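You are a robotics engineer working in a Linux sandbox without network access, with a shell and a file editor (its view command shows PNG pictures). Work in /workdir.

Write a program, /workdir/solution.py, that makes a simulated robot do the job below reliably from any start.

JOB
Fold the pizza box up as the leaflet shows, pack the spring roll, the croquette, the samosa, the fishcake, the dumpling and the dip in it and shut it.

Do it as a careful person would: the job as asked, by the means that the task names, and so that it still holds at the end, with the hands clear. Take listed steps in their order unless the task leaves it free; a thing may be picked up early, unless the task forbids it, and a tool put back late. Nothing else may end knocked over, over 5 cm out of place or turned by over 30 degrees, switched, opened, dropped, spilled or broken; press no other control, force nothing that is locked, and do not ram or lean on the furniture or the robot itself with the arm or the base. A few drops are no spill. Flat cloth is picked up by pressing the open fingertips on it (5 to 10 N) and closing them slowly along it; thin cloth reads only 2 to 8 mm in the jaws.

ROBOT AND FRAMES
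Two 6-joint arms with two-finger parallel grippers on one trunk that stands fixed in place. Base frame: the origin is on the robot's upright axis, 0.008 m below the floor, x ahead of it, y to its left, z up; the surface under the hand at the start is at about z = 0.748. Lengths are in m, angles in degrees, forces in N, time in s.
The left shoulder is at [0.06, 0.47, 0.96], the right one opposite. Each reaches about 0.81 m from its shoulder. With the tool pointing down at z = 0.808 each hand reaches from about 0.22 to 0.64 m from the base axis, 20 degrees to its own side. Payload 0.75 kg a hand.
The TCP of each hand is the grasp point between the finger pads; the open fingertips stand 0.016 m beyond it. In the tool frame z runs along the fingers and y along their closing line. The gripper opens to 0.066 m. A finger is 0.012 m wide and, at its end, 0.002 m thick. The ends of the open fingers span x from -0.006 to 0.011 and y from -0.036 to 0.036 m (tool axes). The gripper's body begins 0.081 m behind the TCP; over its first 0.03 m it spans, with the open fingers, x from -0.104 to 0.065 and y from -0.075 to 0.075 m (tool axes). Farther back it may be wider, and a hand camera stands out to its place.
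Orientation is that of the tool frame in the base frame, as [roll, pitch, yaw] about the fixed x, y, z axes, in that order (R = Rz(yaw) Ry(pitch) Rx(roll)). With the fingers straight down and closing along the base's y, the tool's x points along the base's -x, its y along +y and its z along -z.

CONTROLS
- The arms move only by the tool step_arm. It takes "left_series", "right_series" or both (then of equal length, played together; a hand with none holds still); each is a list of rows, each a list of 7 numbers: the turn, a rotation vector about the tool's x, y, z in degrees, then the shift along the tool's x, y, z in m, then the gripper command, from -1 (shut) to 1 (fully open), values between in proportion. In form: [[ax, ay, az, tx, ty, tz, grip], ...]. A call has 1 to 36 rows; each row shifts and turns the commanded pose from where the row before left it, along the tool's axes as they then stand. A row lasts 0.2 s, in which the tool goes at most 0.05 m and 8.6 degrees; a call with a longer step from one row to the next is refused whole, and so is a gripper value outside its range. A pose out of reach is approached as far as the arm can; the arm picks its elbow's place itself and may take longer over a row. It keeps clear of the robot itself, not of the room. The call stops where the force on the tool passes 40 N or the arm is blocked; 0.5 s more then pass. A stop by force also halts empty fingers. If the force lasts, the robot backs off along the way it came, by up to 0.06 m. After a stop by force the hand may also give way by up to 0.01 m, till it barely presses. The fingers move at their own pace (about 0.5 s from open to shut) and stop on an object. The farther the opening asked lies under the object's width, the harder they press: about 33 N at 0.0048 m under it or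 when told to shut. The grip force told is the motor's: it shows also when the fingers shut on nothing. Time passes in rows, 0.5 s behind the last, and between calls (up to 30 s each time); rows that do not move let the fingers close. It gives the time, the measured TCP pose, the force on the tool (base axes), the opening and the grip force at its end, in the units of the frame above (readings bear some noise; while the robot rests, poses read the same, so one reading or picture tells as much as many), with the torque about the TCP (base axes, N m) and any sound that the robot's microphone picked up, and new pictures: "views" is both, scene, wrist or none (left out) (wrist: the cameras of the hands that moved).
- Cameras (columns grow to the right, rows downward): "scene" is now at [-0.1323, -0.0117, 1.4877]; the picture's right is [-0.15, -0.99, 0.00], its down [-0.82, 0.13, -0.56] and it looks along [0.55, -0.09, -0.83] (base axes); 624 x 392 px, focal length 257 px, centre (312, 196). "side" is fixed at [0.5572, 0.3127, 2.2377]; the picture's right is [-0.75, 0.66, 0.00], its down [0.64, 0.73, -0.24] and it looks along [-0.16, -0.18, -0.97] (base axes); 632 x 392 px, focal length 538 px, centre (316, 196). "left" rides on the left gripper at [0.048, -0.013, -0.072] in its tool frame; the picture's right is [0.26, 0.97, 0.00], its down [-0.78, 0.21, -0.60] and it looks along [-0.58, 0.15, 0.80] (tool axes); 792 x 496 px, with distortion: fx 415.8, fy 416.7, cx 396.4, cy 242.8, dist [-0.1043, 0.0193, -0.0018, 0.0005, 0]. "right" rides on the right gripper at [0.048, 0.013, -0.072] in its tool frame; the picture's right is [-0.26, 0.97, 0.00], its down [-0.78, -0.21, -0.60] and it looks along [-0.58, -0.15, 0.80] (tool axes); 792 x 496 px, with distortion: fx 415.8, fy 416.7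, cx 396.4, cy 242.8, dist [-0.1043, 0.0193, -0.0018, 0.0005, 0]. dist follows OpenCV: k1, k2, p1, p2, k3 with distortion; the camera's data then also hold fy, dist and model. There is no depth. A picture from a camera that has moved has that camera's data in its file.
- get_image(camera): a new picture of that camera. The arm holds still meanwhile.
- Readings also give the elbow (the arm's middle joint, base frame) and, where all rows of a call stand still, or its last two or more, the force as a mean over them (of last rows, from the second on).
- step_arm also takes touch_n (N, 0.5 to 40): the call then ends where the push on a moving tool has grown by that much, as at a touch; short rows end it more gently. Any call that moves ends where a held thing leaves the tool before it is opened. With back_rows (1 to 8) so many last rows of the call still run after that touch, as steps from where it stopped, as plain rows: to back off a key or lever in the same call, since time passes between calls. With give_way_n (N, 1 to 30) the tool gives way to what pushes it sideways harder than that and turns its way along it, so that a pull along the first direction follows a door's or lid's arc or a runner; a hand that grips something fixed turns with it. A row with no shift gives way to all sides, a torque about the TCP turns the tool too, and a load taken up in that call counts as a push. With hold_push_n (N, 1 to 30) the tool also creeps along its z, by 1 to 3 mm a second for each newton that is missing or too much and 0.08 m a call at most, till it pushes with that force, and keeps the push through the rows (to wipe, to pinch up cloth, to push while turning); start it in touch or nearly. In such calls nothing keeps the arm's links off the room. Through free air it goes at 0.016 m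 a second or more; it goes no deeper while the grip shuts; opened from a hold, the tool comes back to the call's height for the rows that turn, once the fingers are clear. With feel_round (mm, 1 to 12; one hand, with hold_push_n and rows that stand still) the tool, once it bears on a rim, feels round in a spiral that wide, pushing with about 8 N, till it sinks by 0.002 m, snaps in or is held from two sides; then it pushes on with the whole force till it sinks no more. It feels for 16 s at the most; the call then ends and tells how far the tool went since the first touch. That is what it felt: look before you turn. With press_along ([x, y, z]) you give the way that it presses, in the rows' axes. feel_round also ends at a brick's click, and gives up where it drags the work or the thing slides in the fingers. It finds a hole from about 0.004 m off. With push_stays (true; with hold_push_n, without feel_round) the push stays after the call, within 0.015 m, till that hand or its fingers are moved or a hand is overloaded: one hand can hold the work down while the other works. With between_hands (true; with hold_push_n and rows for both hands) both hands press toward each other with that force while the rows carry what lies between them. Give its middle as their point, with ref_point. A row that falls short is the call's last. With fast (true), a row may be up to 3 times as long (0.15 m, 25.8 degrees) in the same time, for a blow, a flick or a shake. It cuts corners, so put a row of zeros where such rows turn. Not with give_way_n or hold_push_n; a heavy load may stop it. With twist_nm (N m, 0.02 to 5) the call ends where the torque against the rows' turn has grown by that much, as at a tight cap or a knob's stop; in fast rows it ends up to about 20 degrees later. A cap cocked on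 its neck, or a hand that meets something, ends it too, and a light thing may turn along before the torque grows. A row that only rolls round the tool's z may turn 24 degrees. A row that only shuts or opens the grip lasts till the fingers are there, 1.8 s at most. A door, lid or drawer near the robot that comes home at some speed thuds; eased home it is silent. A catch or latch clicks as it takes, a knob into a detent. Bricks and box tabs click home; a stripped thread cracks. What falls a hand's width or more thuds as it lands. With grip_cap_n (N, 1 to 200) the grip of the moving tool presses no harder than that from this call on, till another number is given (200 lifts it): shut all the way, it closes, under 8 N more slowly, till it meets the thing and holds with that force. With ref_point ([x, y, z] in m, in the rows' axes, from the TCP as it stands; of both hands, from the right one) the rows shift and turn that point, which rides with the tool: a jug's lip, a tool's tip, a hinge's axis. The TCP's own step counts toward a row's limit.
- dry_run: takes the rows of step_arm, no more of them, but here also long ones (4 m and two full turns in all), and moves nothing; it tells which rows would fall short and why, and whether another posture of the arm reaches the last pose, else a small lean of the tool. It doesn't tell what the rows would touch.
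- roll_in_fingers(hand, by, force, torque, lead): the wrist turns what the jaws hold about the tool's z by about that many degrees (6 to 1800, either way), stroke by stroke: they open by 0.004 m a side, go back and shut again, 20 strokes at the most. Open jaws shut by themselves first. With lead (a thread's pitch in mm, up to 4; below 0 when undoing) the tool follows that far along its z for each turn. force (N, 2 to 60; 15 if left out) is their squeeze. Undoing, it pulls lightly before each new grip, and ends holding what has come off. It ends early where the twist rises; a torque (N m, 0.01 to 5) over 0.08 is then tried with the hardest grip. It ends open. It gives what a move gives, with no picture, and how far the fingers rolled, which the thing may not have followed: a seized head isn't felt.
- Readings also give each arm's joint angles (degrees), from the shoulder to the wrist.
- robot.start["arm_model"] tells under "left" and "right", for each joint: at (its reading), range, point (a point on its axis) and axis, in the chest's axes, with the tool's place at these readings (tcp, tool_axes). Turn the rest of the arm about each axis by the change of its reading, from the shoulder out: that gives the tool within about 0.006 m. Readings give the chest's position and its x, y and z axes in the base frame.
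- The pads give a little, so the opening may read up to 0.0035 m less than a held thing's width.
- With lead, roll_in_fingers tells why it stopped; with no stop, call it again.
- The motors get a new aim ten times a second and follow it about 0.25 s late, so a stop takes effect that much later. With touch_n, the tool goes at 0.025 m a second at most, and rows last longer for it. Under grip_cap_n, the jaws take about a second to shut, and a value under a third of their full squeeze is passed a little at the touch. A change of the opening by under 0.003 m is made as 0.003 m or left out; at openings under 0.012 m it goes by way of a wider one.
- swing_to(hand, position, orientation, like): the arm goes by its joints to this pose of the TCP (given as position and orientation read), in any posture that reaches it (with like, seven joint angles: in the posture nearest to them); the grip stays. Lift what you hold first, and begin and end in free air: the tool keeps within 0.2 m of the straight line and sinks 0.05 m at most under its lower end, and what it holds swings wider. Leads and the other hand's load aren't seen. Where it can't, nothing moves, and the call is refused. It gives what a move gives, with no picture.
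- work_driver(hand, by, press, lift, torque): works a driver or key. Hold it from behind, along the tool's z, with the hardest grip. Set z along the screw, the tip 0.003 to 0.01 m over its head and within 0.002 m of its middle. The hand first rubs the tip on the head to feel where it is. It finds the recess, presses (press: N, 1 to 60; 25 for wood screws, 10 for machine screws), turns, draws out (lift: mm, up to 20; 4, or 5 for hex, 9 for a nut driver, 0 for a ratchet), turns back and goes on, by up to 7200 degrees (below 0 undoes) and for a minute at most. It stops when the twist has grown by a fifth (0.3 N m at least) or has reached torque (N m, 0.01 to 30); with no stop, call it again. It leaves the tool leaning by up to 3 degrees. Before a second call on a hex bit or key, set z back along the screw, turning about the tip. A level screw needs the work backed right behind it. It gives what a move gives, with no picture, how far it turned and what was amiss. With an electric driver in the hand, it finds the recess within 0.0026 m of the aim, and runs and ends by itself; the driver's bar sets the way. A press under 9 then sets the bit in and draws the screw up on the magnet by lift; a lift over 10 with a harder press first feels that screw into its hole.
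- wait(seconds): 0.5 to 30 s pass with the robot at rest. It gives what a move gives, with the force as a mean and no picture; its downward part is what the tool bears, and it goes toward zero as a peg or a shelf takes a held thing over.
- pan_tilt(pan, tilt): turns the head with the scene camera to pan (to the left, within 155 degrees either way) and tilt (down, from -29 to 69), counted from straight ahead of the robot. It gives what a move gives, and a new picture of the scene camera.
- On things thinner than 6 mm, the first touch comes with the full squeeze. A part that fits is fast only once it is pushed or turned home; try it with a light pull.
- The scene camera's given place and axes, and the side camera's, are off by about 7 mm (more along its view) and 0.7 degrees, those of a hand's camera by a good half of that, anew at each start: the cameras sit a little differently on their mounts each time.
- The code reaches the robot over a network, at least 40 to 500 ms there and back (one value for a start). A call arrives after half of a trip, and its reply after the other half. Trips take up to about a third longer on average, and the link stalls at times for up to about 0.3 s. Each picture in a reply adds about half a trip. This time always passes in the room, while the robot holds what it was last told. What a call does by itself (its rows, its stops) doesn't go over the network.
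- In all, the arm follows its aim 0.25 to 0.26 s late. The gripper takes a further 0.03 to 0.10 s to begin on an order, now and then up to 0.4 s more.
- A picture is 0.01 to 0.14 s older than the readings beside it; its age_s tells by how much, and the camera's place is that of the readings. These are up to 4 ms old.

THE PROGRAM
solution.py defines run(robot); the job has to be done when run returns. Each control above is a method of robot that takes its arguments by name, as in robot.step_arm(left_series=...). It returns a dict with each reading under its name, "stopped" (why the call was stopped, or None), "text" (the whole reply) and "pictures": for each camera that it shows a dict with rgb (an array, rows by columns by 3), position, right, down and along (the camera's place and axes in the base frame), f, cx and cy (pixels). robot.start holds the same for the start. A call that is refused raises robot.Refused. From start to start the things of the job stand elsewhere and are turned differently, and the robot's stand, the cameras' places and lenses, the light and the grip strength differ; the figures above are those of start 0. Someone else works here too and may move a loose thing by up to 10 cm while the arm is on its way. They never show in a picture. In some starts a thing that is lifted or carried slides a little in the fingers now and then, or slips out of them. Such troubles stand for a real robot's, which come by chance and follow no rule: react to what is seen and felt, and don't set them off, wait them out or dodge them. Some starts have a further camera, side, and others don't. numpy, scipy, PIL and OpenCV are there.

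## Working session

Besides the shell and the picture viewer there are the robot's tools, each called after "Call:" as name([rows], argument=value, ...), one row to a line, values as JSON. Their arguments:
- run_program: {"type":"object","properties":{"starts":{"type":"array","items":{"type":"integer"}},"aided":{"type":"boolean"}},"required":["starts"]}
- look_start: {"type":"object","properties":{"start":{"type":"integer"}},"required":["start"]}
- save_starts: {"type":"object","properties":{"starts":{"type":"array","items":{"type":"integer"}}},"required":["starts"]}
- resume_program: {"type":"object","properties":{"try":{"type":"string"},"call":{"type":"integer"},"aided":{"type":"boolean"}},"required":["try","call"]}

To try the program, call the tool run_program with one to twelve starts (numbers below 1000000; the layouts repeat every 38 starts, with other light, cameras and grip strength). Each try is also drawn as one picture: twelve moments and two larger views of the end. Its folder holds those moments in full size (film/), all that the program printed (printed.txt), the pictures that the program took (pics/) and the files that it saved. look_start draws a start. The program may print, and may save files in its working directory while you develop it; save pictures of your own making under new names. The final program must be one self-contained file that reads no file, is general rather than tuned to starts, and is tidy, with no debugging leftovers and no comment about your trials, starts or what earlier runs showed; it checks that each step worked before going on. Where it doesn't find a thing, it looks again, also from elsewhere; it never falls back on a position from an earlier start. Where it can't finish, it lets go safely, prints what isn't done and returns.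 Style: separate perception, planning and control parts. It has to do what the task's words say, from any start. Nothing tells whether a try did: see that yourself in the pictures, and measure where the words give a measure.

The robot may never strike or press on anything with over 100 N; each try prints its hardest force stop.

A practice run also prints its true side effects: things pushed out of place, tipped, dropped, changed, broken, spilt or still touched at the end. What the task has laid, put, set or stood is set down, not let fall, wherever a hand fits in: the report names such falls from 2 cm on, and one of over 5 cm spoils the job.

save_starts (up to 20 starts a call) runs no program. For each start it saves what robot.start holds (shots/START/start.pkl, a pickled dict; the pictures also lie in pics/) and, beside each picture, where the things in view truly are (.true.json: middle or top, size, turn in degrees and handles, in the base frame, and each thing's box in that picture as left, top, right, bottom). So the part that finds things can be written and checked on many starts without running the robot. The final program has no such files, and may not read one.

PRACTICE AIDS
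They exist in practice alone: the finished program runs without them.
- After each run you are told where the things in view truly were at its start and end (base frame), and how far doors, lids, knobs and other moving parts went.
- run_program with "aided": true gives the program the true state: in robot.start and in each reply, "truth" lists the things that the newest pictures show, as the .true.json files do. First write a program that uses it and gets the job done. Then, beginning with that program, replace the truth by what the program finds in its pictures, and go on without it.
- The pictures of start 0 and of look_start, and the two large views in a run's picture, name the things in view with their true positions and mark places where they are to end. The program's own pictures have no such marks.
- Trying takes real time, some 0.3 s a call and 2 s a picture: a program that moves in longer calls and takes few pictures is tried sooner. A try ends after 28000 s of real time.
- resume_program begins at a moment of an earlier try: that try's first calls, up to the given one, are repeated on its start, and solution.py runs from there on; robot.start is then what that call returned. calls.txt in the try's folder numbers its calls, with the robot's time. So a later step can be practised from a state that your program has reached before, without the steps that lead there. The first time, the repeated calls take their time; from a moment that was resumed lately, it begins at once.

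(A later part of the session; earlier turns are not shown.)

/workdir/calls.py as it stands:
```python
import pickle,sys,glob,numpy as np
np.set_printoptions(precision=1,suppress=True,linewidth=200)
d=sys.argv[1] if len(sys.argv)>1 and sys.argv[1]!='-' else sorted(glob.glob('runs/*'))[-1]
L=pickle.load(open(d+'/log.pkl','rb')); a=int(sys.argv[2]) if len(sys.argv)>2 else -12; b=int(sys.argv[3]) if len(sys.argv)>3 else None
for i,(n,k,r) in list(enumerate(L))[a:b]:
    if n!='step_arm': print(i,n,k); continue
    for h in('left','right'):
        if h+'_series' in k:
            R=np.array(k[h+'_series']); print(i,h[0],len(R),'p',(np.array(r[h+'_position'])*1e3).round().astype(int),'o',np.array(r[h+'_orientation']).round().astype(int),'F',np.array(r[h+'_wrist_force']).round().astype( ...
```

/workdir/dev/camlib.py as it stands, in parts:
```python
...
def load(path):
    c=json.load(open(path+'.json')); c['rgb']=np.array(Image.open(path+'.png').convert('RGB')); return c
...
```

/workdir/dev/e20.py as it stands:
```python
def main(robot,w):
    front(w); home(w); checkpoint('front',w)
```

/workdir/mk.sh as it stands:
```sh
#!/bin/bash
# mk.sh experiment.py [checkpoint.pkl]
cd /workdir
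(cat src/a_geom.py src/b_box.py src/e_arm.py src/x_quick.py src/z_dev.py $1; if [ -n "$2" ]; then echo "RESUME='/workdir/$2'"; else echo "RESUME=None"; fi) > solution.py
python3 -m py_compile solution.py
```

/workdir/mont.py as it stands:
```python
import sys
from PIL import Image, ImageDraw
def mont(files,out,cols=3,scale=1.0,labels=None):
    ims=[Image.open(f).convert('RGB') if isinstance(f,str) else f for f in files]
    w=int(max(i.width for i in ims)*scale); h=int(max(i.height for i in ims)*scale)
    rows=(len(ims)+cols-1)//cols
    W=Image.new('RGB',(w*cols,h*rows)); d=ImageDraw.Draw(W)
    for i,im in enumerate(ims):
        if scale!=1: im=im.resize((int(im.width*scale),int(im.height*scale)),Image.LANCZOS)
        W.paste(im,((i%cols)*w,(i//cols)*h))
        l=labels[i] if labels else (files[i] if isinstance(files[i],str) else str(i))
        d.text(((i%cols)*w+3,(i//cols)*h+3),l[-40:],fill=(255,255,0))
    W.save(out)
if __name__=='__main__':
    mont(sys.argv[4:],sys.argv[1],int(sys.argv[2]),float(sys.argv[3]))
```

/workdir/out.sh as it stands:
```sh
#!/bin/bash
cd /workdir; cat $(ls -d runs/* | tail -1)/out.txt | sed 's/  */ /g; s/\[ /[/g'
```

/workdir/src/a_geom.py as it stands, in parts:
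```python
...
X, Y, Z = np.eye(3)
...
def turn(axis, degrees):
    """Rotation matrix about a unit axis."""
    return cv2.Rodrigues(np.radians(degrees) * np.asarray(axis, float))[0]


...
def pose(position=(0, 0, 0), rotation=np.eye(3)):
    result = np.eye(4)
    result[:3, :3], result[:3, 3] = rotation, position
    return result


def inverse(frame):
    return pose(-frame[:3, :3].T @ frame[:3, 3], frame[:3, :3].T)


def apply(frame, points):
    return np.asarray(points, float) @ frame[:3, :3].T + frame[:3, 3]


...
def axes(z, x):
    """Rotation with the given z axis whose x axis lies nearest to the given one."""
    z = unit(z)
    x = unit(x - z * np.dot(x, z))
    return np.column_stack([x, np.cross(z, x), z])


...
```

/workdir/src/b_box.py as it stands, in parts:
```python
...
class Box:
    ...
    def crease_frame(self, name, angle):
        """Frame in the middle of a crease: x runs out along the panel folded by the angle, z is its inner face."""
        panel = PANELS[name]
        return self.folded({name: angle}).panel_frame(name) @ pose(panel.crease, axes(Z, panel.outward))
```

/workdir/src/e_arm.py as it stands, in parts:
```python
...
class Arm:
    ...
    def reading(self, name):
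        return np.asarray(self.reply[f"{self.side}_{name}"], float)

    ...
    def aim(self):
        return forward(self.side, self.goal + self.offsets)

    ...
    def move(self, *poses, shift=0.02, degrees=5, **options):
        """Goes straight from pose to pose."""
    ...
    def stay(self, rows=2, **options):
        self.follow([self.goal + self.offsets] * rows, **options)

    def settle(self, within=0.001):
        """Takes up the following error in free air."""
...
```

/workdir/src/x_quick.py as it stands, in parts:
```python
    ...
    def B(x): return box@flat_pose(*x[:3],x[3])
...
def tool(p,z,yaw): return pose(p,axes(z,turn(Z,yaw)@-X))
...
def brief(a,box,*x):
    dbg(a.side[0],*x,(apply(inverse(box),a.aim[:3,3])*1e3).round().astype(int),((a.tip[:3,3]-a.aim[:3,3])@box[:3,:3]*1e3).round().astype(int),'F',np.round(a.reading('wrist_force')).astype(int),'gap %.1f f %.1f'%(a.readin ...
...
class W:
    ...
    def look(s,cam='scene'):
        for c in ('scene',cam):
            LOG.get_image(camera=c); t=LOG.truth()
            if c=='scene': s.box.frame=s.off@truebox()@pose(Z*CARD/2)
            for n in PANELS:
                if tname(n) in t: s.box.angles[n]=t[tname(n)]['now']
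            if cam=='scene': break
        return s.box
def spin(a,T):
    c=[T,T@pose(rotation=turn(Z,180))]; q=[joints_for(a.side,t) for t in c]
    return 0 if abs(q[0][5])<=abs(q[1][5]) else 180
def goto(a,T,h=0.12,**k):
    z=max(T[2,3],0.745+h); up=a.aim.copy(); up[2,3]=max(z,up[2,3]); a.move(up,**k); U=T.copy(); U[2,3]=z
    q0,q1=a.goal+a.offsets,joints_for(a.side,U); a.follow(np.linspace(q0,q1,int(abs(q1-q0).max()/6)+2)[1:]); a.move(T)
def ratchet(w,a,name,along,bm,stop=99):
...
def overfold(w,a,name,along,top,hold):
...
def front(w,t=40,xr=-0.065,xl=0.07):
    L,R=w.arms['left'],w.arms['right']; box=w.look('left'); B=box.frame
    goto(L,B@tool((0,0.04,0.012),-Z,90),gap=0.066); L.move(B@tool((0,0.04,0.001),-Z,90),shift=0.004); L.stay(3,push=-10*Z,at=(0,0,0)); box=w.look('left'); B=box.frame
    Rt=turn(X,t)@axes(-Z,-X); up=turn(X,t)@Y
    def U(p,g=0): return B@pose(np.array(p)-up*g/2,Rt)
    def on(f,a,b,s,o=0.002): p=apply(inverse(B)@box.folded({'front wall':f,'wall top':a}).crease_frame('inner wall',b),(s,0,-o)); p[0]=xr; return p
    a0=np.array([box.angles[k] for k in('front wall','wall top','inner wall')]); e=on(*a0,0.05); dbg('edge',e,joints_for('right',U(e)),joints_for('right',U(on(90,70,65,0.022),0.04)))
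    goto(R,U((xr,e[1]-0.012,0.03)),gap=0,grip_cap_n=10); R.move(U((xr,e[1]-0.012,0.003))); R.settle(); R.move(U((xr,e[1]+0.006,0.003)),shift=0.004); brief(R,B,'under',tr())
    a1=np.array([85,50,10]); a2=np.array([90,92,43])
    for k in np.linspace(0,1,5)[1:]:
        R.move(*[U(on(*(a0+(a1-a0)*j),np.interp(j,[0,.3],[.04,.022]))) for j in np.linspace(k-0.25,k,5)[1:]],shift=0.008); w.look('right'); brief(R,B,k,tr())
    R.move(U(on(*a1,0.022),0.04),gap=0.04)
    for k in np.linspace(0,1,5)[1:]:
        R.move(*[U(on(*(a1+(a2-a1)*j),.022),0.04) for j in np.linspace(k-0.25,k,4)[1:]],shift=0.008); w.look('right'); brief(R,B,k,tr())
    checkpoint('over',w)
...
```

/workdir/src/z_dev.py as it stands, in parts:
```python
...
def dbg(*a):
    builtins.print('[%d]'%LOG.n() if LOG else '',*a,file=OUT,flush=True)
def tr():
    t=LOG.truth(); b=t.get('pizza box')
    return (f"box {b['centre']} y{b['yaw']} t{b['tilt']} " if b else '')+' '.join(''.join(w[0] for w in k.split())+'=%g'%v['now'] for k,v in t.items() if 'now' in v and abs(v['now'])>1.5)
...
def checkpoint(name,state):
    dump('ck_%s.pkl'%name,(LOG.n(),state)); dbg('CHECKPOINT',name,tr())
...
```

```bash
cd /workdir; ./out.sh | sed 's/box \[.*t0 .* \(\[-\?[0-9]* -\?[0-9]* [0-9]*\] \[\)/\1/'
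```

```text
[456] edge [-0.065 -0.2108 0.0201] [55.4577 40.8382 96.1451 69.7482 22.333 -5.3022] [62.028 55.3971 63.8172 36.9586 29.1604 35.2757]
[465] r under [-65 -205 3] [-2 -5 -4] F [-8 -19 11] gap 0.0 f 0.1 0 wt=20.1 lbe=70.9 rbe=75.1 lfe=73.6 ls=85
[468] r 0.25 [-65 -175 43] [-2 -1 0] F [-4 -10 3] gap 0.0 f 0.0 0 iw=11.4 lfe=73.6 wt=49.3 fw=9.8 lbe=70.9 rbe=75.1 ls=85
[471] r 0.5 [-65 -150 63] [-1 -4 -6] F [-4 -10 2] gap 0.0 f 0.0 0 iw=11.9 lfe=73.7 wt=59.9 fw=25 lbe=70.9 rbe=75.1 ls=84.9
[474] r 0.75 [-65 -119 73] [2 -2 -1] F [-5 -11 2] gap 0.2 f 0.1 0 lfe=81.5 iw=10.4 wt=59.7 fw=53.1 lbe=70.9 rbe=75.1 ls=81.9
[477] r 1.0 [-65 -89 70] [1 0 2] F [-5 -10 4] gap 0.2 f 0.1 0 lfe=87.6 iw=9.2 wt=56.8 fw=80 lbe=70.9 rbe=75.1 ls=81.9
[481] r 0.25 [-65 -98 49] [2 8 19] F [-5 -8 12] gap 39.6 f 0.0 0 lfe=99.4 iw=10.1 wt=94.5 fw=59.3 lbe=70.9 rbe=75.1 ls=83
[484] r 0.5 [-65 -95 41] [2 11 27] F [-3 -5 13] gap 39.1 f 0.1 0 lfe=109.4 iw=9.3 wt=95.7 fw=66.2 lbe=70.9 rbe=75.1 ls=85.5
[487] r 0.75 [-65 -95 32] [1 15 35] F [0 -1 17] gap 39.1 f 0.0 0 lfe=115.5 iw=8.8 wt=96.9 fw=70.1 lbe=70.9 rbe=75.1 ls=88
[490] r 1.0 [-65 -98 24] [2 18 42] F [1 1 20] gap 38.4 f 0.0 0 lfe=116 iw=8.8 wt=96.9 fw=70.5 lbe=70.9 rbe=75.1 ls=88.2
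[490] CHECKPOINT over box [0.379, 0.248, 0.745] y0.0 t0 lfe=116 iw=8.8 wt=96.9 fw=70.5 lbe=70.9 rbe=75.1 ls=88.2
[496] l [70 -85 80] [0 -1 -1] F [2 -1 1] gap 66.0 f 0.0 0 lfe=115.4 iw=8.9 rfe=115.4 wt=96.6 fw=71.1 ls=88.5 rs=88.5 rbe=75.1
[500] l 0.05 [70 -85 28] [3 -8 20] F [-4 2 22] gap 57.8 f 24.1 0 rfe=113 lfe=113 iw=10.3 wt=95.8 fw=70.5 rs=88.6 ls=88.6 rbe=75.1
[503] l 0.035 box [0.38, 0.249, 0.747] y0.0 t1 rfe=112.4 lfe=112.3 iw=13.3 wt=94 fw=70 rs=88.9 ls=88.9 rbe=75.1 [70 -92 22] [5 -3 25] F [-18 18 30] gap 57.4 f 33.1 1 rfe=112.4 lfe=112.3 iw=13.3 wt=94 fw=70 rs=88.9 ls=88.9 rbe=75.1
[504] STOPPED stopped in row 2 (left hand): the force on the tool passed its limit at 40 N (the readings are from after the stop); the commanded pose is now the measured one
[504] EXC [('main', 526), ('home', 478), ('move', 311), ('follow', 294)] Setback('the left arm was held up: stopped in row 2 (left hand): the force on the tool passed its limit at 40 N (the readings are from after the stop); the commanded pose is now the measured one')
```

```bash
cd /workdir; python3 - <<'E'
s=open('src/x_quick.py').read()
i=s.index("    a1=np.array([85,50,10])")
s=s[:i]+'''    P=lambda u,h,g:U((xr,-0.1067+u/1e3,h/1e3),g/1e3)
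    R.move(P(-85,22,0),P(-68,43,0),P(-43,63,0),shift=0.008); R.move(P(-43,63,50),gap=0.05,shift=0.012)
    for u,h in((-12,72),(15,68),(35,63),(36,53)):
        R.move(P(u,h,50),shift=0.006); w.look('right'); brief(R,B,u,h)
    R.settle(0.003); w.look('right'); brief(R,B,u,h)
    checkpoint('over',w)
def home(w,xl=0.07):
    L,R=w.arms['left'],w.arms['right']; B=w.box.frame
    P=lambda b:B@tool((xl,-0.1067-0.002+G(b)/2,0.052-0.032*np.sin(np.radians(b))),-Z,0); G=lambda b:0.0105+0.032*np.cos(np.radians(b))
    L.stay(2,push=0); goto(L,P(0)@pose(-Z*0.03),gap=G(0)+0.012); w.look('left'); brief(L,B,tr()[:30]); L.move(P(0),shift=0.008)
    for b in (0,25,45,60,75,90):
        L.move(*[P(b)]*3,gap=G(b)-(0.01 if b==90 else 0),grip_cap_n=200 if b==90 else 15,push=-5*Z); w.look('left'); brief(L,B,b,tr()[:30])
    R.move(R.aim@pose(-Z*0.06),gap=0.05); L.stay(2,gap=0.04,push=0); L.move(L.aim@pose(-Z*0.08)); w.look('left'); dbg(tr())
'''
open('src/x_quick.py','w').write(s)
E
./mk.sh dev/e20.py runs/026_start8/ck_lift.pkl
```

```text
(no output)
```

Call:
resume_program(try="026_start8", call=447, aided=true)

```text
start 8: the program ran to its end; ended at 684 s after 68 calls; force stops 0; side effects: none; picture: runs/029_start8/film.png
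truly, at the start (base frame, m): pizza box middle [0.416, 0.12, 0.745], turned -4.0 degrees; spring roll middle [0.392, -0.221, 0.765], turned -85.0 degrees; pizza box inside top [0.416, 0.122, 0.746], turned -4.0 degrees; croquette middle [0.461, -0.26, 0.766], turned -94.0 degrees; samosa middle [0.474, -0.174, 0.763], turned -79.0 degrees; fishcake middle [0.541, -0.264, 0.762], turned -89.0 degrees; dumpling middle [0.554, -0.179, 0.766], turned -97.0 degrees; dip middle [0.625, -0.218, 0.769], turned -74.0 degrees; pizza box left front ear middle [0.28, -0.002, 0.745], turned to -0.0 degrees (shut 90.0, open 0.0); pizza box left side middle [0.289, 0.13, 0.745], turned to 0.0 degrees (shut 90.0, open 0.0); pizza box front wall middle [0.406, -0.012, 0.745], turned to -0.0 degrees (shut 90.0, open 0.0); chopping board middle [0.51, -0.219, 0.748], turned -89.0 degrees; pizza box wall top middle [0.404, -0.04, 0.745], turned to -0.0 degrees (shut 90.0, open 0.0); pizza box inner wall middle [0.402, -0.069, 0.745], turned to 0.0 degrees (shut 90.0, open 0.0); pizza box left back ear middle [0.3, 0.261, 0.745], turned to 0.0 degrees (shut 90.0, open 0.0); pizza box right front ear middle [0.533, -0.022, 0.745], turned to -0.0 degrees (shut 90.0, open 0.0)
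truly, at the end (base frame, m): pizza box middle [0.381, 0.24, 0.745], turned 1.0 degrees; spring roll middle [0.392, -0.221, 0.765], turned -85.0 degrees; pizza box inside top [0.381, 0.242, 0.746], turned 1.0 degrees; croquette middle [0.461, -0.26, 0.766], turned -94.0 degrees; samosa middle [0.474, -0.174, 0.763], turned -79.0 degrees; fishcake middle [0.541, -0.264, 0.762], turned -89.0 degrees; dumpling middle [0.554, -0.179, 0.766], turned -97.0 degrees; dip middle [0.625, -0.218, 0.769], turned -74.0 degrees; pizza box left front ear middle [0.308, 0.136, 0.772], turned to 88.2 degrees (shut 90.0, open 0.0); pizza box inner wall middle [0.383, 0.124, 0.807], turned to 34.5 degrees (shut 90.0, open 0.0); pizza box wall top middle [0.383, 0.103, 0.788], turned to 55.5 degrees (shut 90.0, open 0.0); pizza box right front ear middle [0.457, 0.137, 0.773], turned to 88.2 degrees (shut 90.0, open 0.0); pizza box front wall middle [0.383, 0.118, 0.765], turned to 51.9 degrees (shut 90.0, open 0.0); pizza box right side middle [0.485, 0.241, 0.77], turned to 84.6 degrees (shut 90.0, open 0.0); pizza box left side middle [0.278, 0.239, 0.77], turned to 85.2 degrees (shut 90.0, open 0.0); pizza box right back ear middle [0.457, 0.352, 0.773], turned to 75.3 degrees (shut 90.0, open 0.0)
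truly, parts that move: pizza box left front ear turns from 90 (shut) to 0 (open) degrees: -0 at the start, -0 to 100.3 on the way, 88.2 at the end; pizza box left side turns from 90 (shut) to 0 (open) degrees: 0 at the start, 0 to 90.2 on the way, 85.2 at the end; pizza box front wall turns from 90 (shut) to 0 (open) degrees: -0 at the start, -0 to 91.5 on the way, 51.9 at the end; pizza box wall top turns from 90 (shut) to 0 (open) degrees: -0 at the start, -0 to 97.5 on the way, 55.5 at the end; pizza box inner wall turns from 90 (shut) to 0 (open) degrees: 0 at the start, 0 to 65.4 on the way, 34.5 at the end; pizza box left back ear turns from 90 (shut) to 0 (open) degrees: 0 at the start, 0 to 71 on the way, 71 at the end; pizza box right front ear turns from 90 (shut) to 0 (open) degrees: -0 at the start, -0 to 98.5 on the way, 88.2 at the end; pizza box right side turns from 90 (shut) to 0 (open) degrees: 84.4 at the start, 84.4 to 90.2 on the way, 84.6 at the end
```

```bash
cd /workdir; ./out.sh
```

```text
[456] edge [-0.065 -0.2108 0.0201] [55.4577 40.8382 96.1451 69.7482 22.333 -5.3022] [62.028 55.3971 63.8172 36.9586 29.1604 35.2757]
[465] r under box [0.379, 0.247, 0.745] y0.0 t0 wt=19.1 lbe=70.9 rbe=75.1 lfe=73.6 ls=85 [-65 -205 3] [-1 -6 -4] F [-6 -18 10] gap 0.0 f 0.1 0 wt=19.1 lbe=70.9 rbe=75.1 lfe=73.6 ls=85
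[470] r -12 72 [-65 -138 56] [4 -2 0] F [-4 -9 3] gap 49.7 f 0.0 0 lfe=81.2 wt=60.8 iw=9.7 fw=52.3 lbe=70.9 rbe=75.1 ls=81.9
[473] r 15 68 [-65 -111 52] [3 0 3] F [-4 -9 4] gap 49.9 f 0.4 0 lfe=86.6 wt=60.7 iw=9.7 fw=75.1 lbe=70.9 rbe=75.1 ls=81.9
[476] r 35 63 [-65 -91 47] [3 0 3] F [-2 -7 4] gap 49.7 f 0.1 0 lfe=100.3 wt=56.4 iw=10 fw=91.5 lbe=70.9 rbe=75.1 ls=82.4
[479] r 36 53 [-65 -90 37] [3 1 9] F [-4 -13 8] gap 49.7 f 0.2 0 lfe=100.3 wt=56.3 iw=19.2 fw=91.4 lbe=70.9 rbe=75.1 ls=82.7
[484] r 36 53 [-65 -90 37] [2 1 1] F [4 3 7] gap 50.4 f 2.6 0 lfe=99.7 wt=62.8 iw=27.7 fw=90.4 lbe=70.9 rbe=75.1 ls=84.5
[484] CHECKPOINT over box [0.38, 0.249, 0.745] y0.0 t0 lfe=99.7 wt=62.8 iw=27.7 fw=90.4 lbe=70.9 rbe=75.1 ls=84.5
[490] l box [0.379, 0.248, 0.745] y0.0 [70 -87 82] [0 1 -2] F [1 0 2] gap 55.0 f 0.1 0 lfe=99.8 wt=66.2 fw=90.5 iw=27.6 rfe=98.5 ls=85.6 rs=85.5 rbe=75.1
[494] l 0 box [0.377, 0.248, 0.745] y0.0 [70 -87 52] [-1 -1 -3] F [1 0 6] gap 43.0 f 3.5 0 lfe=99.7 wt=66.9 fw=90.8 iw=34.6 rs=86.5 ls=86.8 rbe=75.1 lbe=70.9
[497] l 25 box [0.376, 0.248, 0.745] y0.0 [70 -89 38] [-3 0 -5] F [-1 1 6] gap 39.8 f 0.3 0 lfe=93.6 fw=90.6 wt=85.9 iw=36.7 rs=88.8 ls=88.8 rbe=75.1 lbe=70.9
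[500] l 45 box [0.376, 0.249, 0.745] y0.0 [70 -92 29] [-2 -1 -4] F [-5 5 7] gap 31.7 f 2.4 0 lfe=91.5 fw=89.8 wt=97.4 iw=41.9 rs=90.2 ls=90.2 rbe=75.1 lbe=70.9
[501] STOPPED stopped in row 3 (left hand): the held thing left the tool; the commanded pose is now the measured one
[504] l 60 box [0.378, 0.248, 0.746] y0.0 [70 -95 24] [-1 0 0] F [3 -3 -4] gap 26.6 f 4.1 1 lfe=90.4 fw=89.8 iw=52.6 wt=96.8 rs=90.2 ls=90.2 rbe=75.1 lbe=70.9
[507] l 75 box [0.377, 0.25, 0.747] y0.0 [70 -99 21] [-1 2 4] F [-6 5 1] gap 20.4 f 11.1 1 lfe=89.6 fw=89.3 iw=61.8 wt=96.9 rs=90.2 ls=90.2 rbe=75.1 lbe=70.9
[510] l 90 box [0.379, 0.248, 0.747] y1.0 [70 -103 20] [1 4 6] F [-6 6 2] gap 19.2 f 28.8 1 lfe=89.6 iw=64.8 fw=88.8 wt=95.4 rs=90.1 ls=90.2 rbe=75.1 lbe=70.9
[515] box [0.381, 0.24, 0.745] y1.0 t0 lfe=88.2 iw=34.5 wt=55.5 rfe=88.2 fw=51.9 rs=84.6 ls=85.2 rbe=75.3
[515] CHECKPOINT front box [0.381, 0.24, 0.745] y1.0 t0 lfe=88.2 iw=34.5 wt=55.5 rfe=88.2 fw=51.9 rs=84.6 ls=85.2 rbe=75.3
```

```bash
cd /workdir; python3 - <<'E'
s=open('src/x_quick.py').read()
i=s.index("def home(w")
s=s[:i]+'''def home(w,xl=0.07):
    L,R=w.arms['left'],w.arms['right']; B=w.box.frame
    P=lambda g,h:B@tool((xl,-0.1067-0.002+g/2e3,h/1e3),-Z,0)
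    L.stay(2,push=0); goto(L,P(43,85),gap=0.055); w.look('left'); L.move(P(43,52),shift=0.008)
    for g,h in ((43,50),(40,36),(35,25),(31,14),(29,7),(22,7),(12,7),(12,7)):
        L.move(*[P(g,h)]*3,gap=(g if g>12 else 0)/1e3,grip_cap_n=200 if h<10 else 15,push=-5*Z*(h>20)); w.look('left'); brief(L,B,g,h,tr()[:30])
    R.move(R.aim@pose(-Z*0.06),gap=0.05); L.stay(2,gap=0.04,push=0); L.move(L.aim@pose(-Z*0.08)); w.look('left'); dbg(tr())
'''
open('src/x_quick.py','w').write(s)
E
cat > dev/e20.py <<'E'
def main(robot,w):
    home(w); checkpoint('front',w)
E
./mk.sh dev/e20.py runs/029_start8/ck_over.pkl
```

```text
(no output)
```

Call:
resume_program(try="029_start8", call=484, aided=true)

```text
start 8: the program ran to its end; ended at 687 s after 36 calls; force stops 0; side effects: none; picture: runs/030_start8/film.png
truly, at the start (base frame, m): pizza box middle [0.416, 0.12, 0.745], turned -4.0 degrees; spring roll middle [0.392, -0.221, 0.765], turned -85.0 degrees; pizza box inside top [0.416, 0.122, 0.746], turned -4.0 degrees; croquette middle [0.461, -0.26, 0.766], turned -94.0 degrees; samosa middle [0.474, -0.174, 0.763], turned -79.0 degrees; fishcake middle [0.541, -0.264, 0.762], turned -89.0 degrees; dumpling middle [0.554, -0.179, 0.766], turned -97.0 degrees; dip middle [0.625, -0.218, 0.769], turned -74.0 degrees; pizza box left front ear middle [0.28, -0.002, 0.745], turned to -0.0 degrees (shut 90.0, open 0.0); pizza box left side middle [0.289, 0.13, 0.745], turned to 0.0 degrees (shut 90.0, open 0.0); pizza box front wall middle [0.406, -0.012, 0.745], turned to -0.0 degrees (shut 90.0, open 0.0); chopping board middle [0.51, -0.219, 0.748], turned -89.0 degrees; pizza box wall top middle [0.404, -0.04, 0.745], turned to -0.0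 degrees (shut 90.0, open 0.0); pizza box inner wall middle [0.402, -0.069, 0.745], turned to 0.0 degrees (shut 90.0, open 0.0); pizza box left back ear middle [0.3, 0.261, 0.745], turned to 0.0 degrees (shut 90.0, open 0.0); pizza box right front ear middle [0.533, -0.022, 0.745], turned to -0.0 degrees (shut 90.0, open 0.0)
truly, at the end (base frame, m): pizza box middle [0.378, 0.249, 0.745], turned 0.0 degrees; spring roll middle [0.392, -0.221, 0.765], turned -85.0 degrees; pizza box inside top [0.378, 0.251, 0.746], turned 0.0 degrees; croquette middle [0.461, -0.26, 0.766], turned -94.0 degrees; samosa middle [0.474, -0.174, 0.763], turned -79.0 degrees; fishcake middle [0.541, -0.264, 0.762], turned -89.0 degrees; dumpling middle [0.554, -0.179, 0.766], turned -97.0 degrees; dip middle [0.625, -0.218, 0.769], turned -74.0 degrees; pizza box left front ear middle [0.306, 0.145, 0.771], turned to 89.6 degrees (shut 90.0, open 0.0); pizza box wall top middle [0.379, 0.146, 0.797], turned to 69.8 degrees (shut 90.0, open 0.0); pizza box front wall middle [0.379, 0.142, 0.77], turned to 89.8 degrees (shut 90.0, open 0.0); pizza box inner wall middle [0.379, 0.15, 0.773], turned to 108.4 degrees (shut 90.0, open 0.0); pizza box right side middle [0.481, 0.25, 0.77], turned to 88.4 degrees (shut 90.0, open 0.0); pizza box left side middle [0.276, 0.248, 0.77], turned to 88.4 degrees (shut 90.0, open 0.0); pizza box right back ear middle [0.452, 0.36, 0.771], turned to 75.3 degrees (shut 90.0, open 0.0); pizza box left back ear middle [0.302, 0.361, 0.771], turned to 71.0 degrees (shut 90.0, open 0.0)
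truly, parts that move: pizza box left front ear turns from 90 (shut) to 0 (open) degrees: -0 at the start, -0 to 100.3 on the way, 89.6 at the end; pizza box left side turns from 90 (shut) to 0 (open) degrees: 0 at the start, 0 to 90.2 on the way, 88.4 at the end; pizza box front wall turns from 90 (shut) to 0 (open) degrees: -0 at the start, -0 to 91.5 on the way, 89.8 at the end; pizza box wall top turns from 90 (shut) to 0 (open) degrees: -0 at the start, -0 to 97.4 on the way, 69.8 at the end; pizza box inner wall turns from 90 (shut) to 0 (open) degrees: 0 at the start, 0 to 109.2 on the way, 108.4 at the end; pizza box left back ear turns from 90 (shut) to 0 (open) degrees: 0 at the start, 0 to 71 on the way, 71 at the end; pizza box right front ear turns from 90 (shut) to 0 (open) degrees: -0 at the start, -0 to 98.6 on the way, 98 at the end; pizza box right side turns from 90 (shut) to 0 (open) degrees: 84.4 at the start, 84.4 to 90.2 on the way, 88.4 at the end
```

```bash
cd /workdir; ./out.sh
```

```text
[494] l 43 50 box [0.377, 0.248, 0.745] y0.0 [70 -87 50] [-2 -1 -3] F [0 0 5] gap 43.0 f 2.9 0 lfe=97.7 wt=68.7 fw=90.7 iw=36.1 rs=87.1 ls=87 rbe=75.1 lbe=70.9
[497] l 40 36 box [0.376, 0.249, 0.745] y0.0 [70 -89 36] [-3 0 -5] F [-2 2 7] gap 39.8 f 1.4 0 lfe=93.4 fw=90.6 wt=88.2 iw=37.6 rs=89 ls=89 rbe=75.1 lbe=70.9
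[500] l 35 25 box [0.376, 0.25, 0.745] y0.0 [70 -91 25] [-3 0 -5] F [-5 5 6] gap 35.3 f 1.6 0 lfe=91.7 fw=89.9 wt=97.4 iw=42.9 rs=90.2 ls=90.2 rbe=75.2 lbe=70.9
[503] l 31 14 box [0.377, 0.248, 0.745] y0.0 [70 -93 14] [0 -2 -1] F [-6 4 4] gap 30.0 f 1.8 0 lfe=91.1 fw=89.9 wt=97.4 iw=54.2 rs=90.2 ls=90.2 rbe=75.2 lbe=70.9
[506] l 29 7 box [0.379, 0.247, 0.745] y0.0 [70 -94 7] [2 -2 3] F [-5 4 3] gap 28.1 f 3.4 0 lfe=90.2 iw=59 fw=89.8 wt=97 rs=90.2 ls=90.2 rbe=75.2 lbe=71
[509] l 22 7 box [0.378, 0.248, 0.745] y0.0 [70 -98 7] [2 0 3] F [-6 6 5] gap 24.0 f 11.9 0 lfe=89.5 iw=65.9 fw=88.8 wt=94.5 rs=89.9 ls=89.9 rbe=75.2 lbe=71
[512] l 12 7 box [0.378, 0.249, 0.745] y0.0 [70 -103 7] [2 -1 2] F [-4 3 4] gap 8.2 f 29.5 0 lfe=89.6 fw=89.9 iw=109.2 wt=71 ls=88.4 rs=88.4 lbe=71 rbe=75.3
[515] l 12 7 box [0.378, 0.249, 0.745] y0.0 [70 -103 7] [2 -1 2] F [-6 5 6] gap 8.2 f 28.9 0 lfe=89.6 fw=89.9 iw=109.2 wt=71 ls=88.4 rs=88.4 lbe=71 rbe=75.3
[520] box [0.378, 0.249, 0.745] y0.0 t0 lfe=89.6 wt=69.8 fw=89.8 iw=108.4 rs=88.4 ls=88.4 rbe=75.3 lbe=71
[520] CHECKPOINT front box [0.378, 0.249, 0.745] y0.0 t0 lfe=89.6 wt=69.8 fw=89.8 iw=108.4 rs=88.4 ls=88.4 rbe=75.3 lbe=71
```

```bash
cd /workdir; python3 - <<'E'
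import pickle
L=pickle.load(open('runs/030_start8/log.pkl','rb'))
for i,(n,k,r) in enumerate(L):
    t=r.get('text','')
    if any(w in t.lower() for w in('click','sound','heard','thud')): print(i,n,[l for l in t.split('\n') if any(w in l.lower() for w in('click','sound','heard','thud'))])
print(L[26][2]['text'][:1500]); print(list(L[26][2].keys()))
E
```

```text
clock: 681.2
left_position: [0.4544, 0.1508, 0.7704]
left_orientation: [-179.2, -2.5, -178.2]
left_wrist_force: [-3.6, 2.6, 4.5]
left_mean force: [-5.12, 4.96, 5.64]
left_moment: [0.02, 0.16, 0.07]
left_finger_gap: 0.0082
left_finger_force: 29.5
left_joint angles: [38.1, 45.7, 0.0, 75.8, 2.6, 59.9, 38.6]
left_elbow: [0.2618, 0.3121, 1.127]
right_position: [0.3109, 0.1474, 0.7879]
right_orientation: [139.2, -4.6, 174.0]
right_wrist_force: [0.9, 1.9, 1.5]
right_mean force: [0.55, 1.03, 1.78]
right_moment: [0.04, 0.06, -0.09]
right_finger_gap: 0.0499
right_finger_force: 0.1
right_joint angles: [62.8, 55.8, 0.0, 62.1, 36.9, 29.3, 43.1]
right_elbow: [0.1889, -0.2191, 1.0791]
left joints allow a turn about the tool's z of: [210.0, -130.0]
chest position: [-0.0002, -0.0001, 0.9599]
chest axes: [[1.0, 0.0, 0.0001], [0.0, 1.0, 0.0], [-0.0001, 0.0, 1.0]]
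['stopped', 'text', 'clock', 'left_position', 'left_orientation', 'left_wrist_force', 'left_mean force', 'left_moment', 'left_finger_gap', 'left_finger_force', 'left_joint angles', 'left_elbow', 'right_position', 'right_orientation', 'right_wrist_force', 'right_mean force', 'right_moment', 'right_finger_gap', 'right_finger_force', 'right_joint angles', 'right_elbow', "left joints allow a turn about the tool's z of", 'chest position', 'chest axes', 'truth', 'pictures']
```

```bash
cd /workdir; python3 mont.py /tmp/m.png 2 0.8 runs/030_start8/c0509_left.jpg runs/030_start8/c0520_left.jpg
```

```text
(no output)
```

View /tmp/m.png

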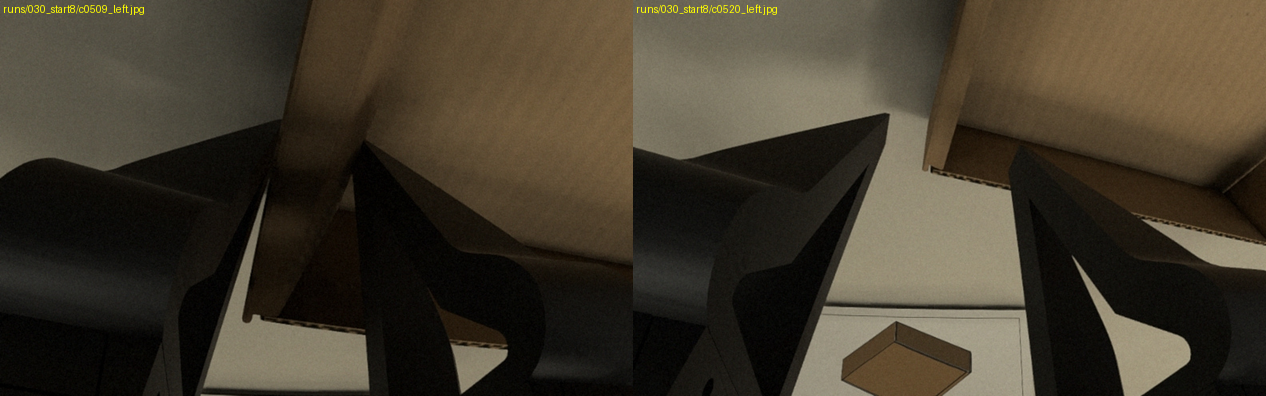

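```bash
cd /workdir; cat >> src/x_quick.py <<'E'
def seat(w):
    L=w.arms['left']; B=w.look('left').frame; P=lambda h:B@tool((0,-0.1067+0.004,h),-Z,90)
    goto(L,P(0.065),gap=0.04); L.settle(); L.move(P(0.054))
    for f in (4,8,14,20): L.stay(3,push=-f*Z,at=(0,0,0)); w.look('left'); brief(L,B,f)
    L.stay(2,push=0); L.move(P(0.12)); w.look('left'); dbg(tr())
E
cat > dev/e21.py <<'E'
def main(robot,w):
    R=w.arms['right']; goto(R,tool((0.3,-0.3,1.0),-Z,0)); seat(w); checkpoint('seat',w)
    L=w.arms['left']
    for n,al in(('far wing',0.0),('near wing',0.0),('lid flap',0.0)):
        ratchet(w,L,n,al,35); overfold(w,L,n,al,145,5); checkpoint(n.replace(' ',''),w)
E
./mk.sh dev/e21.py runs/030_start8/ck_front.pkl
```

```text
(no output)
```

Call:
resume_program(try="030_start8", call=520, aided=true)

```text
start 8: the program ran to its end; ended at 817 s after 136 calls; force stops 0; side effects: none; picture: runs/031_start8/film.png
truly, at the start (base frame, m): pizza box middle [0.416, 0.12, 0.745], turned -4.0 degrees; spring roll middle [0.392, -0.221, 0.765], turned -85.0 degrees; pizza box inside top [0.416, 0.122, 0.746], turned -4.0 degrees; croquette middle [0.461, -0.26, 0.766], turned -94.0 degrees; samosa middle [0.474, -0.174, 0.763], turned -79.0 degrees; fishcake middle [0.541, -0.264, 0.762], turned -89.0 degrees; dumpling middle [0.554, -0.179, 0.766], turned -97.0 degrees; dip middle [0.625, -0.218, 0.769], turned -74.0 degrees; pizza box left front ear middle [0.28, -0.002, 0.745], turned to -0.0 degrees (shut 90.0, open 0.0); pizza box left side middle [0.289, 0.13, 0.745], turned to 0.0 degrees (shut 90.0, open 0.0); pizza box front wall middle [0.406, -0.012, 0.745], turned to -0.0 degrees (shut 90.0, open 0.0); chopping board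 middle [0.51, -0.219, 0.748], turned -89.0 degrees; pizza box wall top middle [0.404, -0.04, 0.745], turned to -0.0 degrees (shut 90.0, open 0.0); pizza box inner wall middle [0.402, -0.069, 0.745], turned to 0.0 degrees (shut 90.0, open 0.0); pizza box left back ear middle [0.3, 0.261, 0.745], turned to 0.0 degrees (shut 90.0, open 0.0); pizza box right front ear middle [0.533, -0.022, 0.745], turned to -0.0 degrees (shut 90.0, open 0.0)
truly, at the end (base frame, m): pizza box middle [0.378, 0.25, 0.745], turned 1.0 degrees; spring roll middle [0.392, -0.221, 0.765], turned -85.0 degrees; pizza box inside top [0.378, 0.252, 0.746], turned 1.0 degrees; croquette middle [0.461, -0.26, 0.766], turned -94.0 degrees; samosa middle [0.474, -0.174, 0.763], turned -79.0 degrees; fishcake middle [0.541, -0.264, 0.762], turned -89.0 degrees; dumpling middle [0.554, -0.179, 0.766], turned -97.0 degrees; dip middle [0.625, -0.218, 0.769], turned -74.0 degrees; pizza box right lid wing middle [0.493, 0.514, 0.745], turned to 0.0 degrees (shut 90.0, open 0.0); pizza box lid middle [0.376, 0.509, 0.745], turned to 0.0 degrees (shut 90.0, open 0.0); pizza box lid flap middle [0.375, 0.632, 0.745], turned to 0.1 degrees (shut 90.0, open 0.0); pizza box right back ear middle [0.454, 0.361, 0.772], turned to 75.3 degrees (shut 90.0, open 0.0); pizza box back wall middle [0.377, 0.382, 0.745], turned to -0.0 degrees (shut 90.0, open 0.0); pizza box left lid wing middle [0.259, 0.512, 0.745], turned to 0.2 degrees (shut 90.0, open 0.0); pizza box left back ear middle [0.301, 0.362, 0.772], turned to 71.0 degrees (shut 90.0, open 0.0); pizza box right side middle [0.482, 0.251, 0.77], turned to 85.0 degrees (shut 90.0, open 0.0)
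truly, parts that move: pizza box left front ear turns from 90 (shut) to 0 (open) degrees: -0 at the start, -0 to 99.9 on the way, 89.6 at the end; pizza box left side turns from 90 (shut) to 0 (open) degrees: 0 at the start, 0 to 90.2 on the way, 85.2 at the end; pizza box front wall turns from 90 (shut) to 0 (open) degrees: -0 at the start, -0 to 90.7 on the way, 89.7 at the end; pizza box wall top turns from 90 (shut) to 0 (open) degrees: -0 at the start, -0 to 97.4 on the way, 70 at the end; pizza box inner wall turns from 90 (shut) to 0 (open) degrees: 0 at the start, 0 to 109.2 on the way, 107.8 at the end; pizza box left back ear turns from 90 (shut) to 0 (open) degrees: 0 at the start, 0 to 71 on the way, 71 at the end; pizza box right front ear turns from 90 (shut) to 0 (open) degrees: -0 at the start, -0 to 89.6 on the way, 89.6 at the end; pizza box back wall turns from 90 (shut) to 0 (open) degrees: 0 at the start, 0 to 0 on the way, -0 at the end
```

```bash
cd /workdir; ./out.sh | sed -E 's/ (lfe|rfe|lbe|rbe)=[0-9.]+//g'
```

```text
[536] l 4 [0 -103 54] [2 0 2] F [-2 2 12] gap 40.1 f 0.0 0 wt=69.9 iw=108.2 fw=89.8 rs=88.3 ls=88.4
[539] l 8 [0 -103 54] [2 0 2] F [2 0 15] gap 40.3 f 0.2 0 wt=70 iw=108 fw=89.7 rs=88.3 ls=88.3
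[542] l 14 [0 -103 54] [2 0 2] F [0 1 20] gap 40.1 f 0.0 0 wt=70.1 iw=107.9 fw=89.7 rs=88.3 ls=88.3
[545] l 20 [0 -103 54] [2 0 2] F [1 0 26] gap 40.1 f 0.0 0 wt=70.2 iw=107.7 fw=89.7 rs=88.3 ls=88.3
[549] box [0.378, 0.249, 0.745] y0.0 t0 wt=70 iw=107.8 fw=89.7 ls=88.3 rs=88.3
[549] CHECKPOINT seat box [0.378, 0.249, 0.745] y0.0 t0 wt=70 iw=107.8 fw=89.7 ls=88.3 rs=88.3
[564] l 7 [12 0 5] [-1 1 -1] F [2 1 17] gap 53.0 f 0.1 0 rs=88.3
[567] l free [0.4 -0.5 -0.5 0.2 0.6 0. ] [16 0 52] [-1 -1 4] F [-1 0 -3] gap 66.0 f 0.1 0 rs=88.3
[580] l 7 [12 0 5] [-1 -1 -1] F [0 -2 18] gap 54.0 f 0.2 0 rs=88.3 ls=88.3
[583] l free [0.4 -0.2 -0.6 0.3 0.5 0. ] [15 0 52] [-1 1 2] F [-1 0 -3] gap 65.8 f 0.1 0 rs=88.3 ls=88.3
[596] l 7 [14 0 5] [-3 1 -1] F [-1 0 24] gap 58.1 f 0.8 0 rs=88.3
[599] l free [0.5 0. -0.6 0.2 0.5 0.1] [15 0 52] [1 1 0] F [-1 0 -4] gap 66.0 f 0.0 0 rs=88.3 ls=88.3
[608] l 7 [13 0 5] [-3 1 -1] F [-3 -2 23] gap 56.4 f 0.7 0 rs=88.3
[611] l free [0.5 0. -0.6 0.2 0.5 0.1] [16 0 52] [1 1 -1] F [0 1 -4] gap 66.0 f 0.0 0 rs=88.3
[622] l 7 [13 0 5] [-3 -1 -1] F [0 -1 22] gap 55.2 f 0.2 0 rs=88.3
[625] l free [0.3 -0.3 0. 0.3 0.3 -0.1] [16 0 52] [-1 0 -1] F [-2 1 -4] gap 66.0 f 0.1 0 rs=88.3
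[634] l 7 [14 0 5] [-4 0 -1] F [-2 0 23] gap 56.9 f 1.5 0 rs=88.3
[637] l free [0.3 -0.3 0. 0.3 0.3 -0.1] [16 0 52] [-3 0 0] F [0 1 -4] gap 65.8 f 0.0 0 rs=88.3
[647] l 7 [12 0 5] [-1 0 -1] F [2 -1 20] gap 53.3 f 0.0 0 rs=88.3
[650] l free [0.5 -0.2 -0.4 0.4 0.5 -0.1] [16 0 52] [-2 1 0] F [0 1 -2] gap 66.0 f 0.0 0 rs=85
[655] l grip [6 0 0] [0 0 -2] F [3 1 -3] gap 0.0 f 16.4 0 rs=85
[656] NOTE left hand out of reach, approached as far as the arm can row 8 (row 8: the arm can't take that pose from this posture; short by 0.004 m and 5.0 degrees)
[656] EXC [('main', 533), ('overfold', 442), ('move', 311), ('follow', 294)] Setback("the left arm was held up: row 8 (row 8: the arm can't take that pose from this posture; short by 0.004 m and 5.0 degrees)")
```

```bash
cd /workdir; python3 calls.py - 32 46 | sed 's/  */ /g; s/\[ /[/g'; ls runs/031_start8/c05[5-7]*; grep -il click runs/031_start8/*.txt runs/031_start8/log.pkl
```

```text
32 l 1 p [378 154 884] o [177 -1 -88] F [1 1 -4] g66.0/66.0 f0.1 q [44 25 90 3 67 134] 
33 l 10 p [488 527 883] o [176 -2 -88] F [5 0 0] g66.0/66.0 f0.1 q [-8 24 92 2 68 83] 
34 l 4 p [488 527 810] o [176 -2 -88] F [2 0 2] g66.0/66.0 f0.0 q [-8 31 96 2 58 82] 
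35 l 2 p [487 528 773] o [176 -2 -88] F [0 0 1] g66.0/66.0 f0.0 q [-8 35 96 2 53 82] 
36 l 1 p [488 523 772] o [176 -2 -88] F [-3 0 2] g66.0/66.0 f0.0 q [-8 35 96 2 52 82] 
37 l 1 p [488 526 772] o [176 -2 -88] F [-3 -1 0] g66.0/66.0 f0.1 q [-8 35 96 2 52 83] 
38 l 1 p [489 527 774] o [176 -2 -88] F [-2 0 -1] g66.0/66.0 f0.0 q [-8 35 96 2 53 83] 
39 l 1 p [491 528 777] o [177 -2 -88] F [6 1 -2] g66.0/66.0 f0.1 q [-8 35 96 2 53 83] 
40 get_image {'camera': 'left'}
41 l 3 p [491 527 765] o [177 -2 -88] F [1 0 2] g66.0/66.0 f0.0 q [-8 36 96 2 51 83] 
42 l 3 p [489 527 761] o [176 -2 -88] F [-2 1 22] g65.8/66.0 f0.1 q [-8 37 96 2 51 82] 
43 l 2 p [487 527 760] o [176 -2 -88] F [3 1 18] g60.2/55.0 f12.7 q [-8 37 96 2 52 82] 
44 l 4 p [482 528 764] o [-175 -2 -88] F [2 1 17] g53.0/53.2 f0.1 q [-9 31 106 4 38 80] 
45 l 1 p [481 528 770] o [-174 -2 -88] F [5 0 -4] g56.2/55.0 f0.0 q [-9 30 107 4 37 80] 
runs/031_start8/c0550_scene.jpg
runs/031_start8/c0551_left.jpg
runs/031_start8/c0560_left.jpg
runs/031_start8/c0568_scene.jpg
runs/031_start8/c0569_left.jpg
runs/031_start8/c0576_left.jpg
```

```bash
cd /workdir; python3 mont.py /tmp/m.png 2 0.8 runs/031_start8/c0560_left.jpg runs/031_start8/c0569_left.jpg
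```

```text
(no output)
```

View /tmp/m.png

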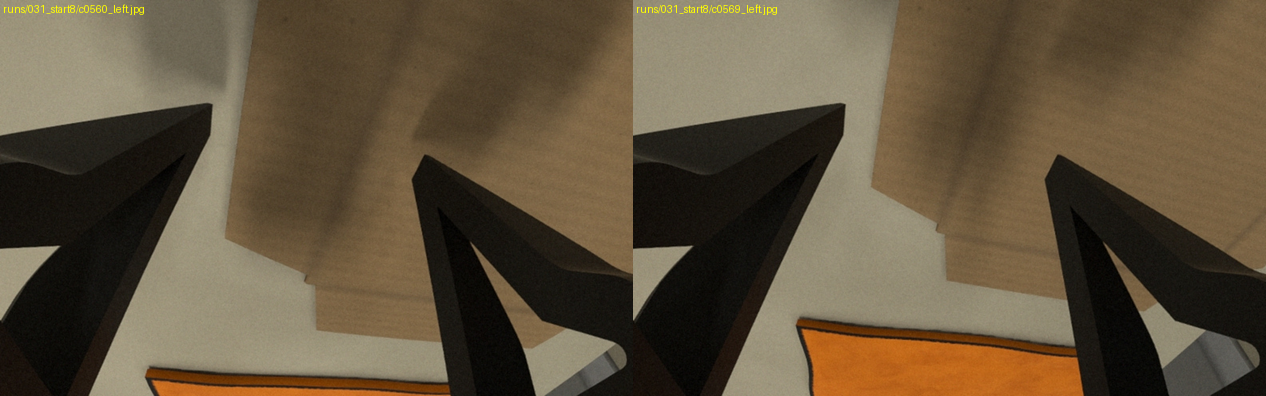

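```bash
cd /workdir; cat > dev/e22.py <<'E'
def main(robot,w):
    a=L=w.arms['left']; B=w.look('left').frame; P=lambda h:B@tool((0.0,-0.1067+0.0033,h),-Z,0)
    goto(L,P(0.07),gap=0.03); L.move(P(0.008)); L.settle()
    for cap in (5,8,12,18,33,8,4): L.stay(8,gap=0,grip_cap_n=cap); w.look('left'); brief(L,B,cap)
    L.stay(3,gap=0.03); L.move(P(0.08)); w.look('left'); brief(L,B)
    name='far wing'; C=w.box.crease_frame(name,0); d=0.0175; R0=axes(-Z,Y); R0=R0@turn(Z,spin(a,C@pose(rotation=R0))); e=-X@R0
    def P(z,b): return C@pose((0.033-d,0,z),turn(-Y,b)@R0)
    goto(a,P(0.03,-8),gap=0.066); a.move(P(0.012,-8)); a.settle(); a.move(P(0.003,-8),shift=0.004)
    for f in (10,):
      for b in [*range(-8,4),*range(2,-9,-2)]:
        a.move(*[P(abs(b+2.6)*0.00058,b)]*3,push=-f*Z,at=(0,0,0)); T=inverse(C)@a.tip; v=T[:3,:3]@-e
        dbg(b,'roll %.2f'%np.degrees(np.arcsin(v[2])),'in',apply(T,e*0.033)*1e3,'out',apply(T,-e*0.033)*1e3,a.reading('mean force').round(),a.reading('moment'))
E
./mk.sh dev/e22.py runs/031_start8/ck_seat.pkl
```

```text
(no output)
```

Call:
resume_program(try="031_start8", call=549, aided=true)

```text
start 8: the program ran to its end; ended at 760 s after 43 calls; force stops 0; side effects: none; picture: runs/032_start8/film.png
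truly, at the start (base frame, m): pizza box middle [0.416, 0.12, 0.745], turned -4.0 degrees; spring roll middle [0.392, -0.221, 0.765], turned -85.0 degrees; pizza box inside top [0.416, 0.122, 0.746], turned -4.0 degrees; croquette middle [0.461, -0.26, 0.766], turned -94.0 degrees; samosa middle [0.474, -0.174, 0.763], turned -79.0 degrees; fishcake middle [0.541, -0.264, 0.762], turned -89.0 degrees; dumpling middle [0.554, -0.179, 0.766], turned -97.0 degrees; dip middle [0.625, -0.218, 0.769], turned -74.0 degrees; pizza box left front ear middle [0.28, -0.002, 0.745], turned to -0.0 degrees (shut 90.0, open 0.0); pizza box left side middle [0.289, 0.13, 0.745], turned to 0.0 degrees (shut 90.0, open 0.0); pizza box front wall middle [0.406, -0.012, 0.745], turned to -0.0 degrees (shut 90.0, open 0.0); chopping board middle [0.51, -0.219, 0.748], turned -89.0 degrees; pizza box wall top middle [0.404, -0.04, 0.745], turned to -0.0 degrees (shut 90.0, open 0.0); pizza box inner wall middle [0.402, -0.069, 0.745], turned to 0.0 degrees (shut 90.0, open 0.0); pizza box left back ear middle [0.3, 0.261, 0.745], turned to 0.0 degrees (shut 90.0, open 0.0); pizza box right front ear middle [0.533, -0.022, 0.745], turned to -0.0 degrees (shut 90.0, open 0.0)
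truly, at the end (base frame, m): pizza box middle [0.379, 0.248, 0.745], turned 1.0 degrees; spring roll middle [0.392, -0.221, 0.765], turned -85.0 degrees; pizza box inside top [0.379, 0.249, 0.746], turned 1.0 degrees; croquette middle [0.461, -0.26, 0.766], turned -94.0 degrees; samosa middle [0.474, -0.174, 0.763], turned -79.0 degrees; fishcake middle [0.541, -0.264, 0.762], turned -89.0 degrees; dumpling middle [0.554, -0.179, 0.766], turned -97.0 degrees; dip middle [0.625, -0.218, 0.769], turned -74.0 degrees; pizza box right lid wing middle [0.493, 0.512, 0.745], turned to 0.4 degrees (shut 90.0, open 0.0); pizza box lid middle [0.376, 0.507, 0.745], turned to 0.0 degrees (shut 90.0, open 0.0); pizza box lid flap middle [0.375, 0.629, 0.745], turned to 0.0 degrees (shut 90.0, open 0.0); pizza box right back ear middle [0.452, 0.359, 0.771], turned to 75.3 degrees (shut 90.0, open 0.0); pizza box back wall middle [0.378, 0.38, 0.745], turned to -0.0 degrees (shut 90.0, open 0.0); pizza box left lid wing middle [0.259, 0.509, 0.745], turned to 0.2 degrees (shut 90.0, open 0.0); pizza box left back ear middle [0.303, 0.359, 0.771], turned to 71.0 degrees (shut 90.0, open 0.0); pizza box right side middle [0.481, 0.249, 0.77], turned to 88.4 degrees (shut 90.0, open 0.0)
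truly, parts that move: pizza box left front ear turns from 90 (shut) to 0 (open) degrees: -0 at the start, -0 to 89.6 on the way, 89.6 at the end; pizza box left side turns from 90 (shut) to 0 (open) degrees: 0 at the start, 0 to 88.4 on the way, 88.4 at the end; pizza box front wall turns from 90 (shut) to 0 (open) degrees: -0 at the start, -0 to 89.9 on the way, 89.8 at the end; pizza box wall top turns from 90 (shut) to 0 (open) degrees: -0 at the start, -0 to 71.8 on the way, 69.7 at the end; pizza box inner wall turns from 90 (shut) to 0 (open) degrees: 0 at the start, 0 to 109.5 on the way, 108.6 at the end; pizza box left back ear turns from 90 (shut) to 0 (open) degrees: 0 at the start, 0 to 71 on the way, 71 at the end; pizza box right front ear turns from 90 (shut) to 0 (open) degrees: -0 at the start, -0 to 89.6 on the way, 89.6 at the end; pizza box right side turns from 90 (shut) to 0 (open) degrees: 88.4 at the start, 88.3 to 88.4 on the way, 88.4 at the end
```

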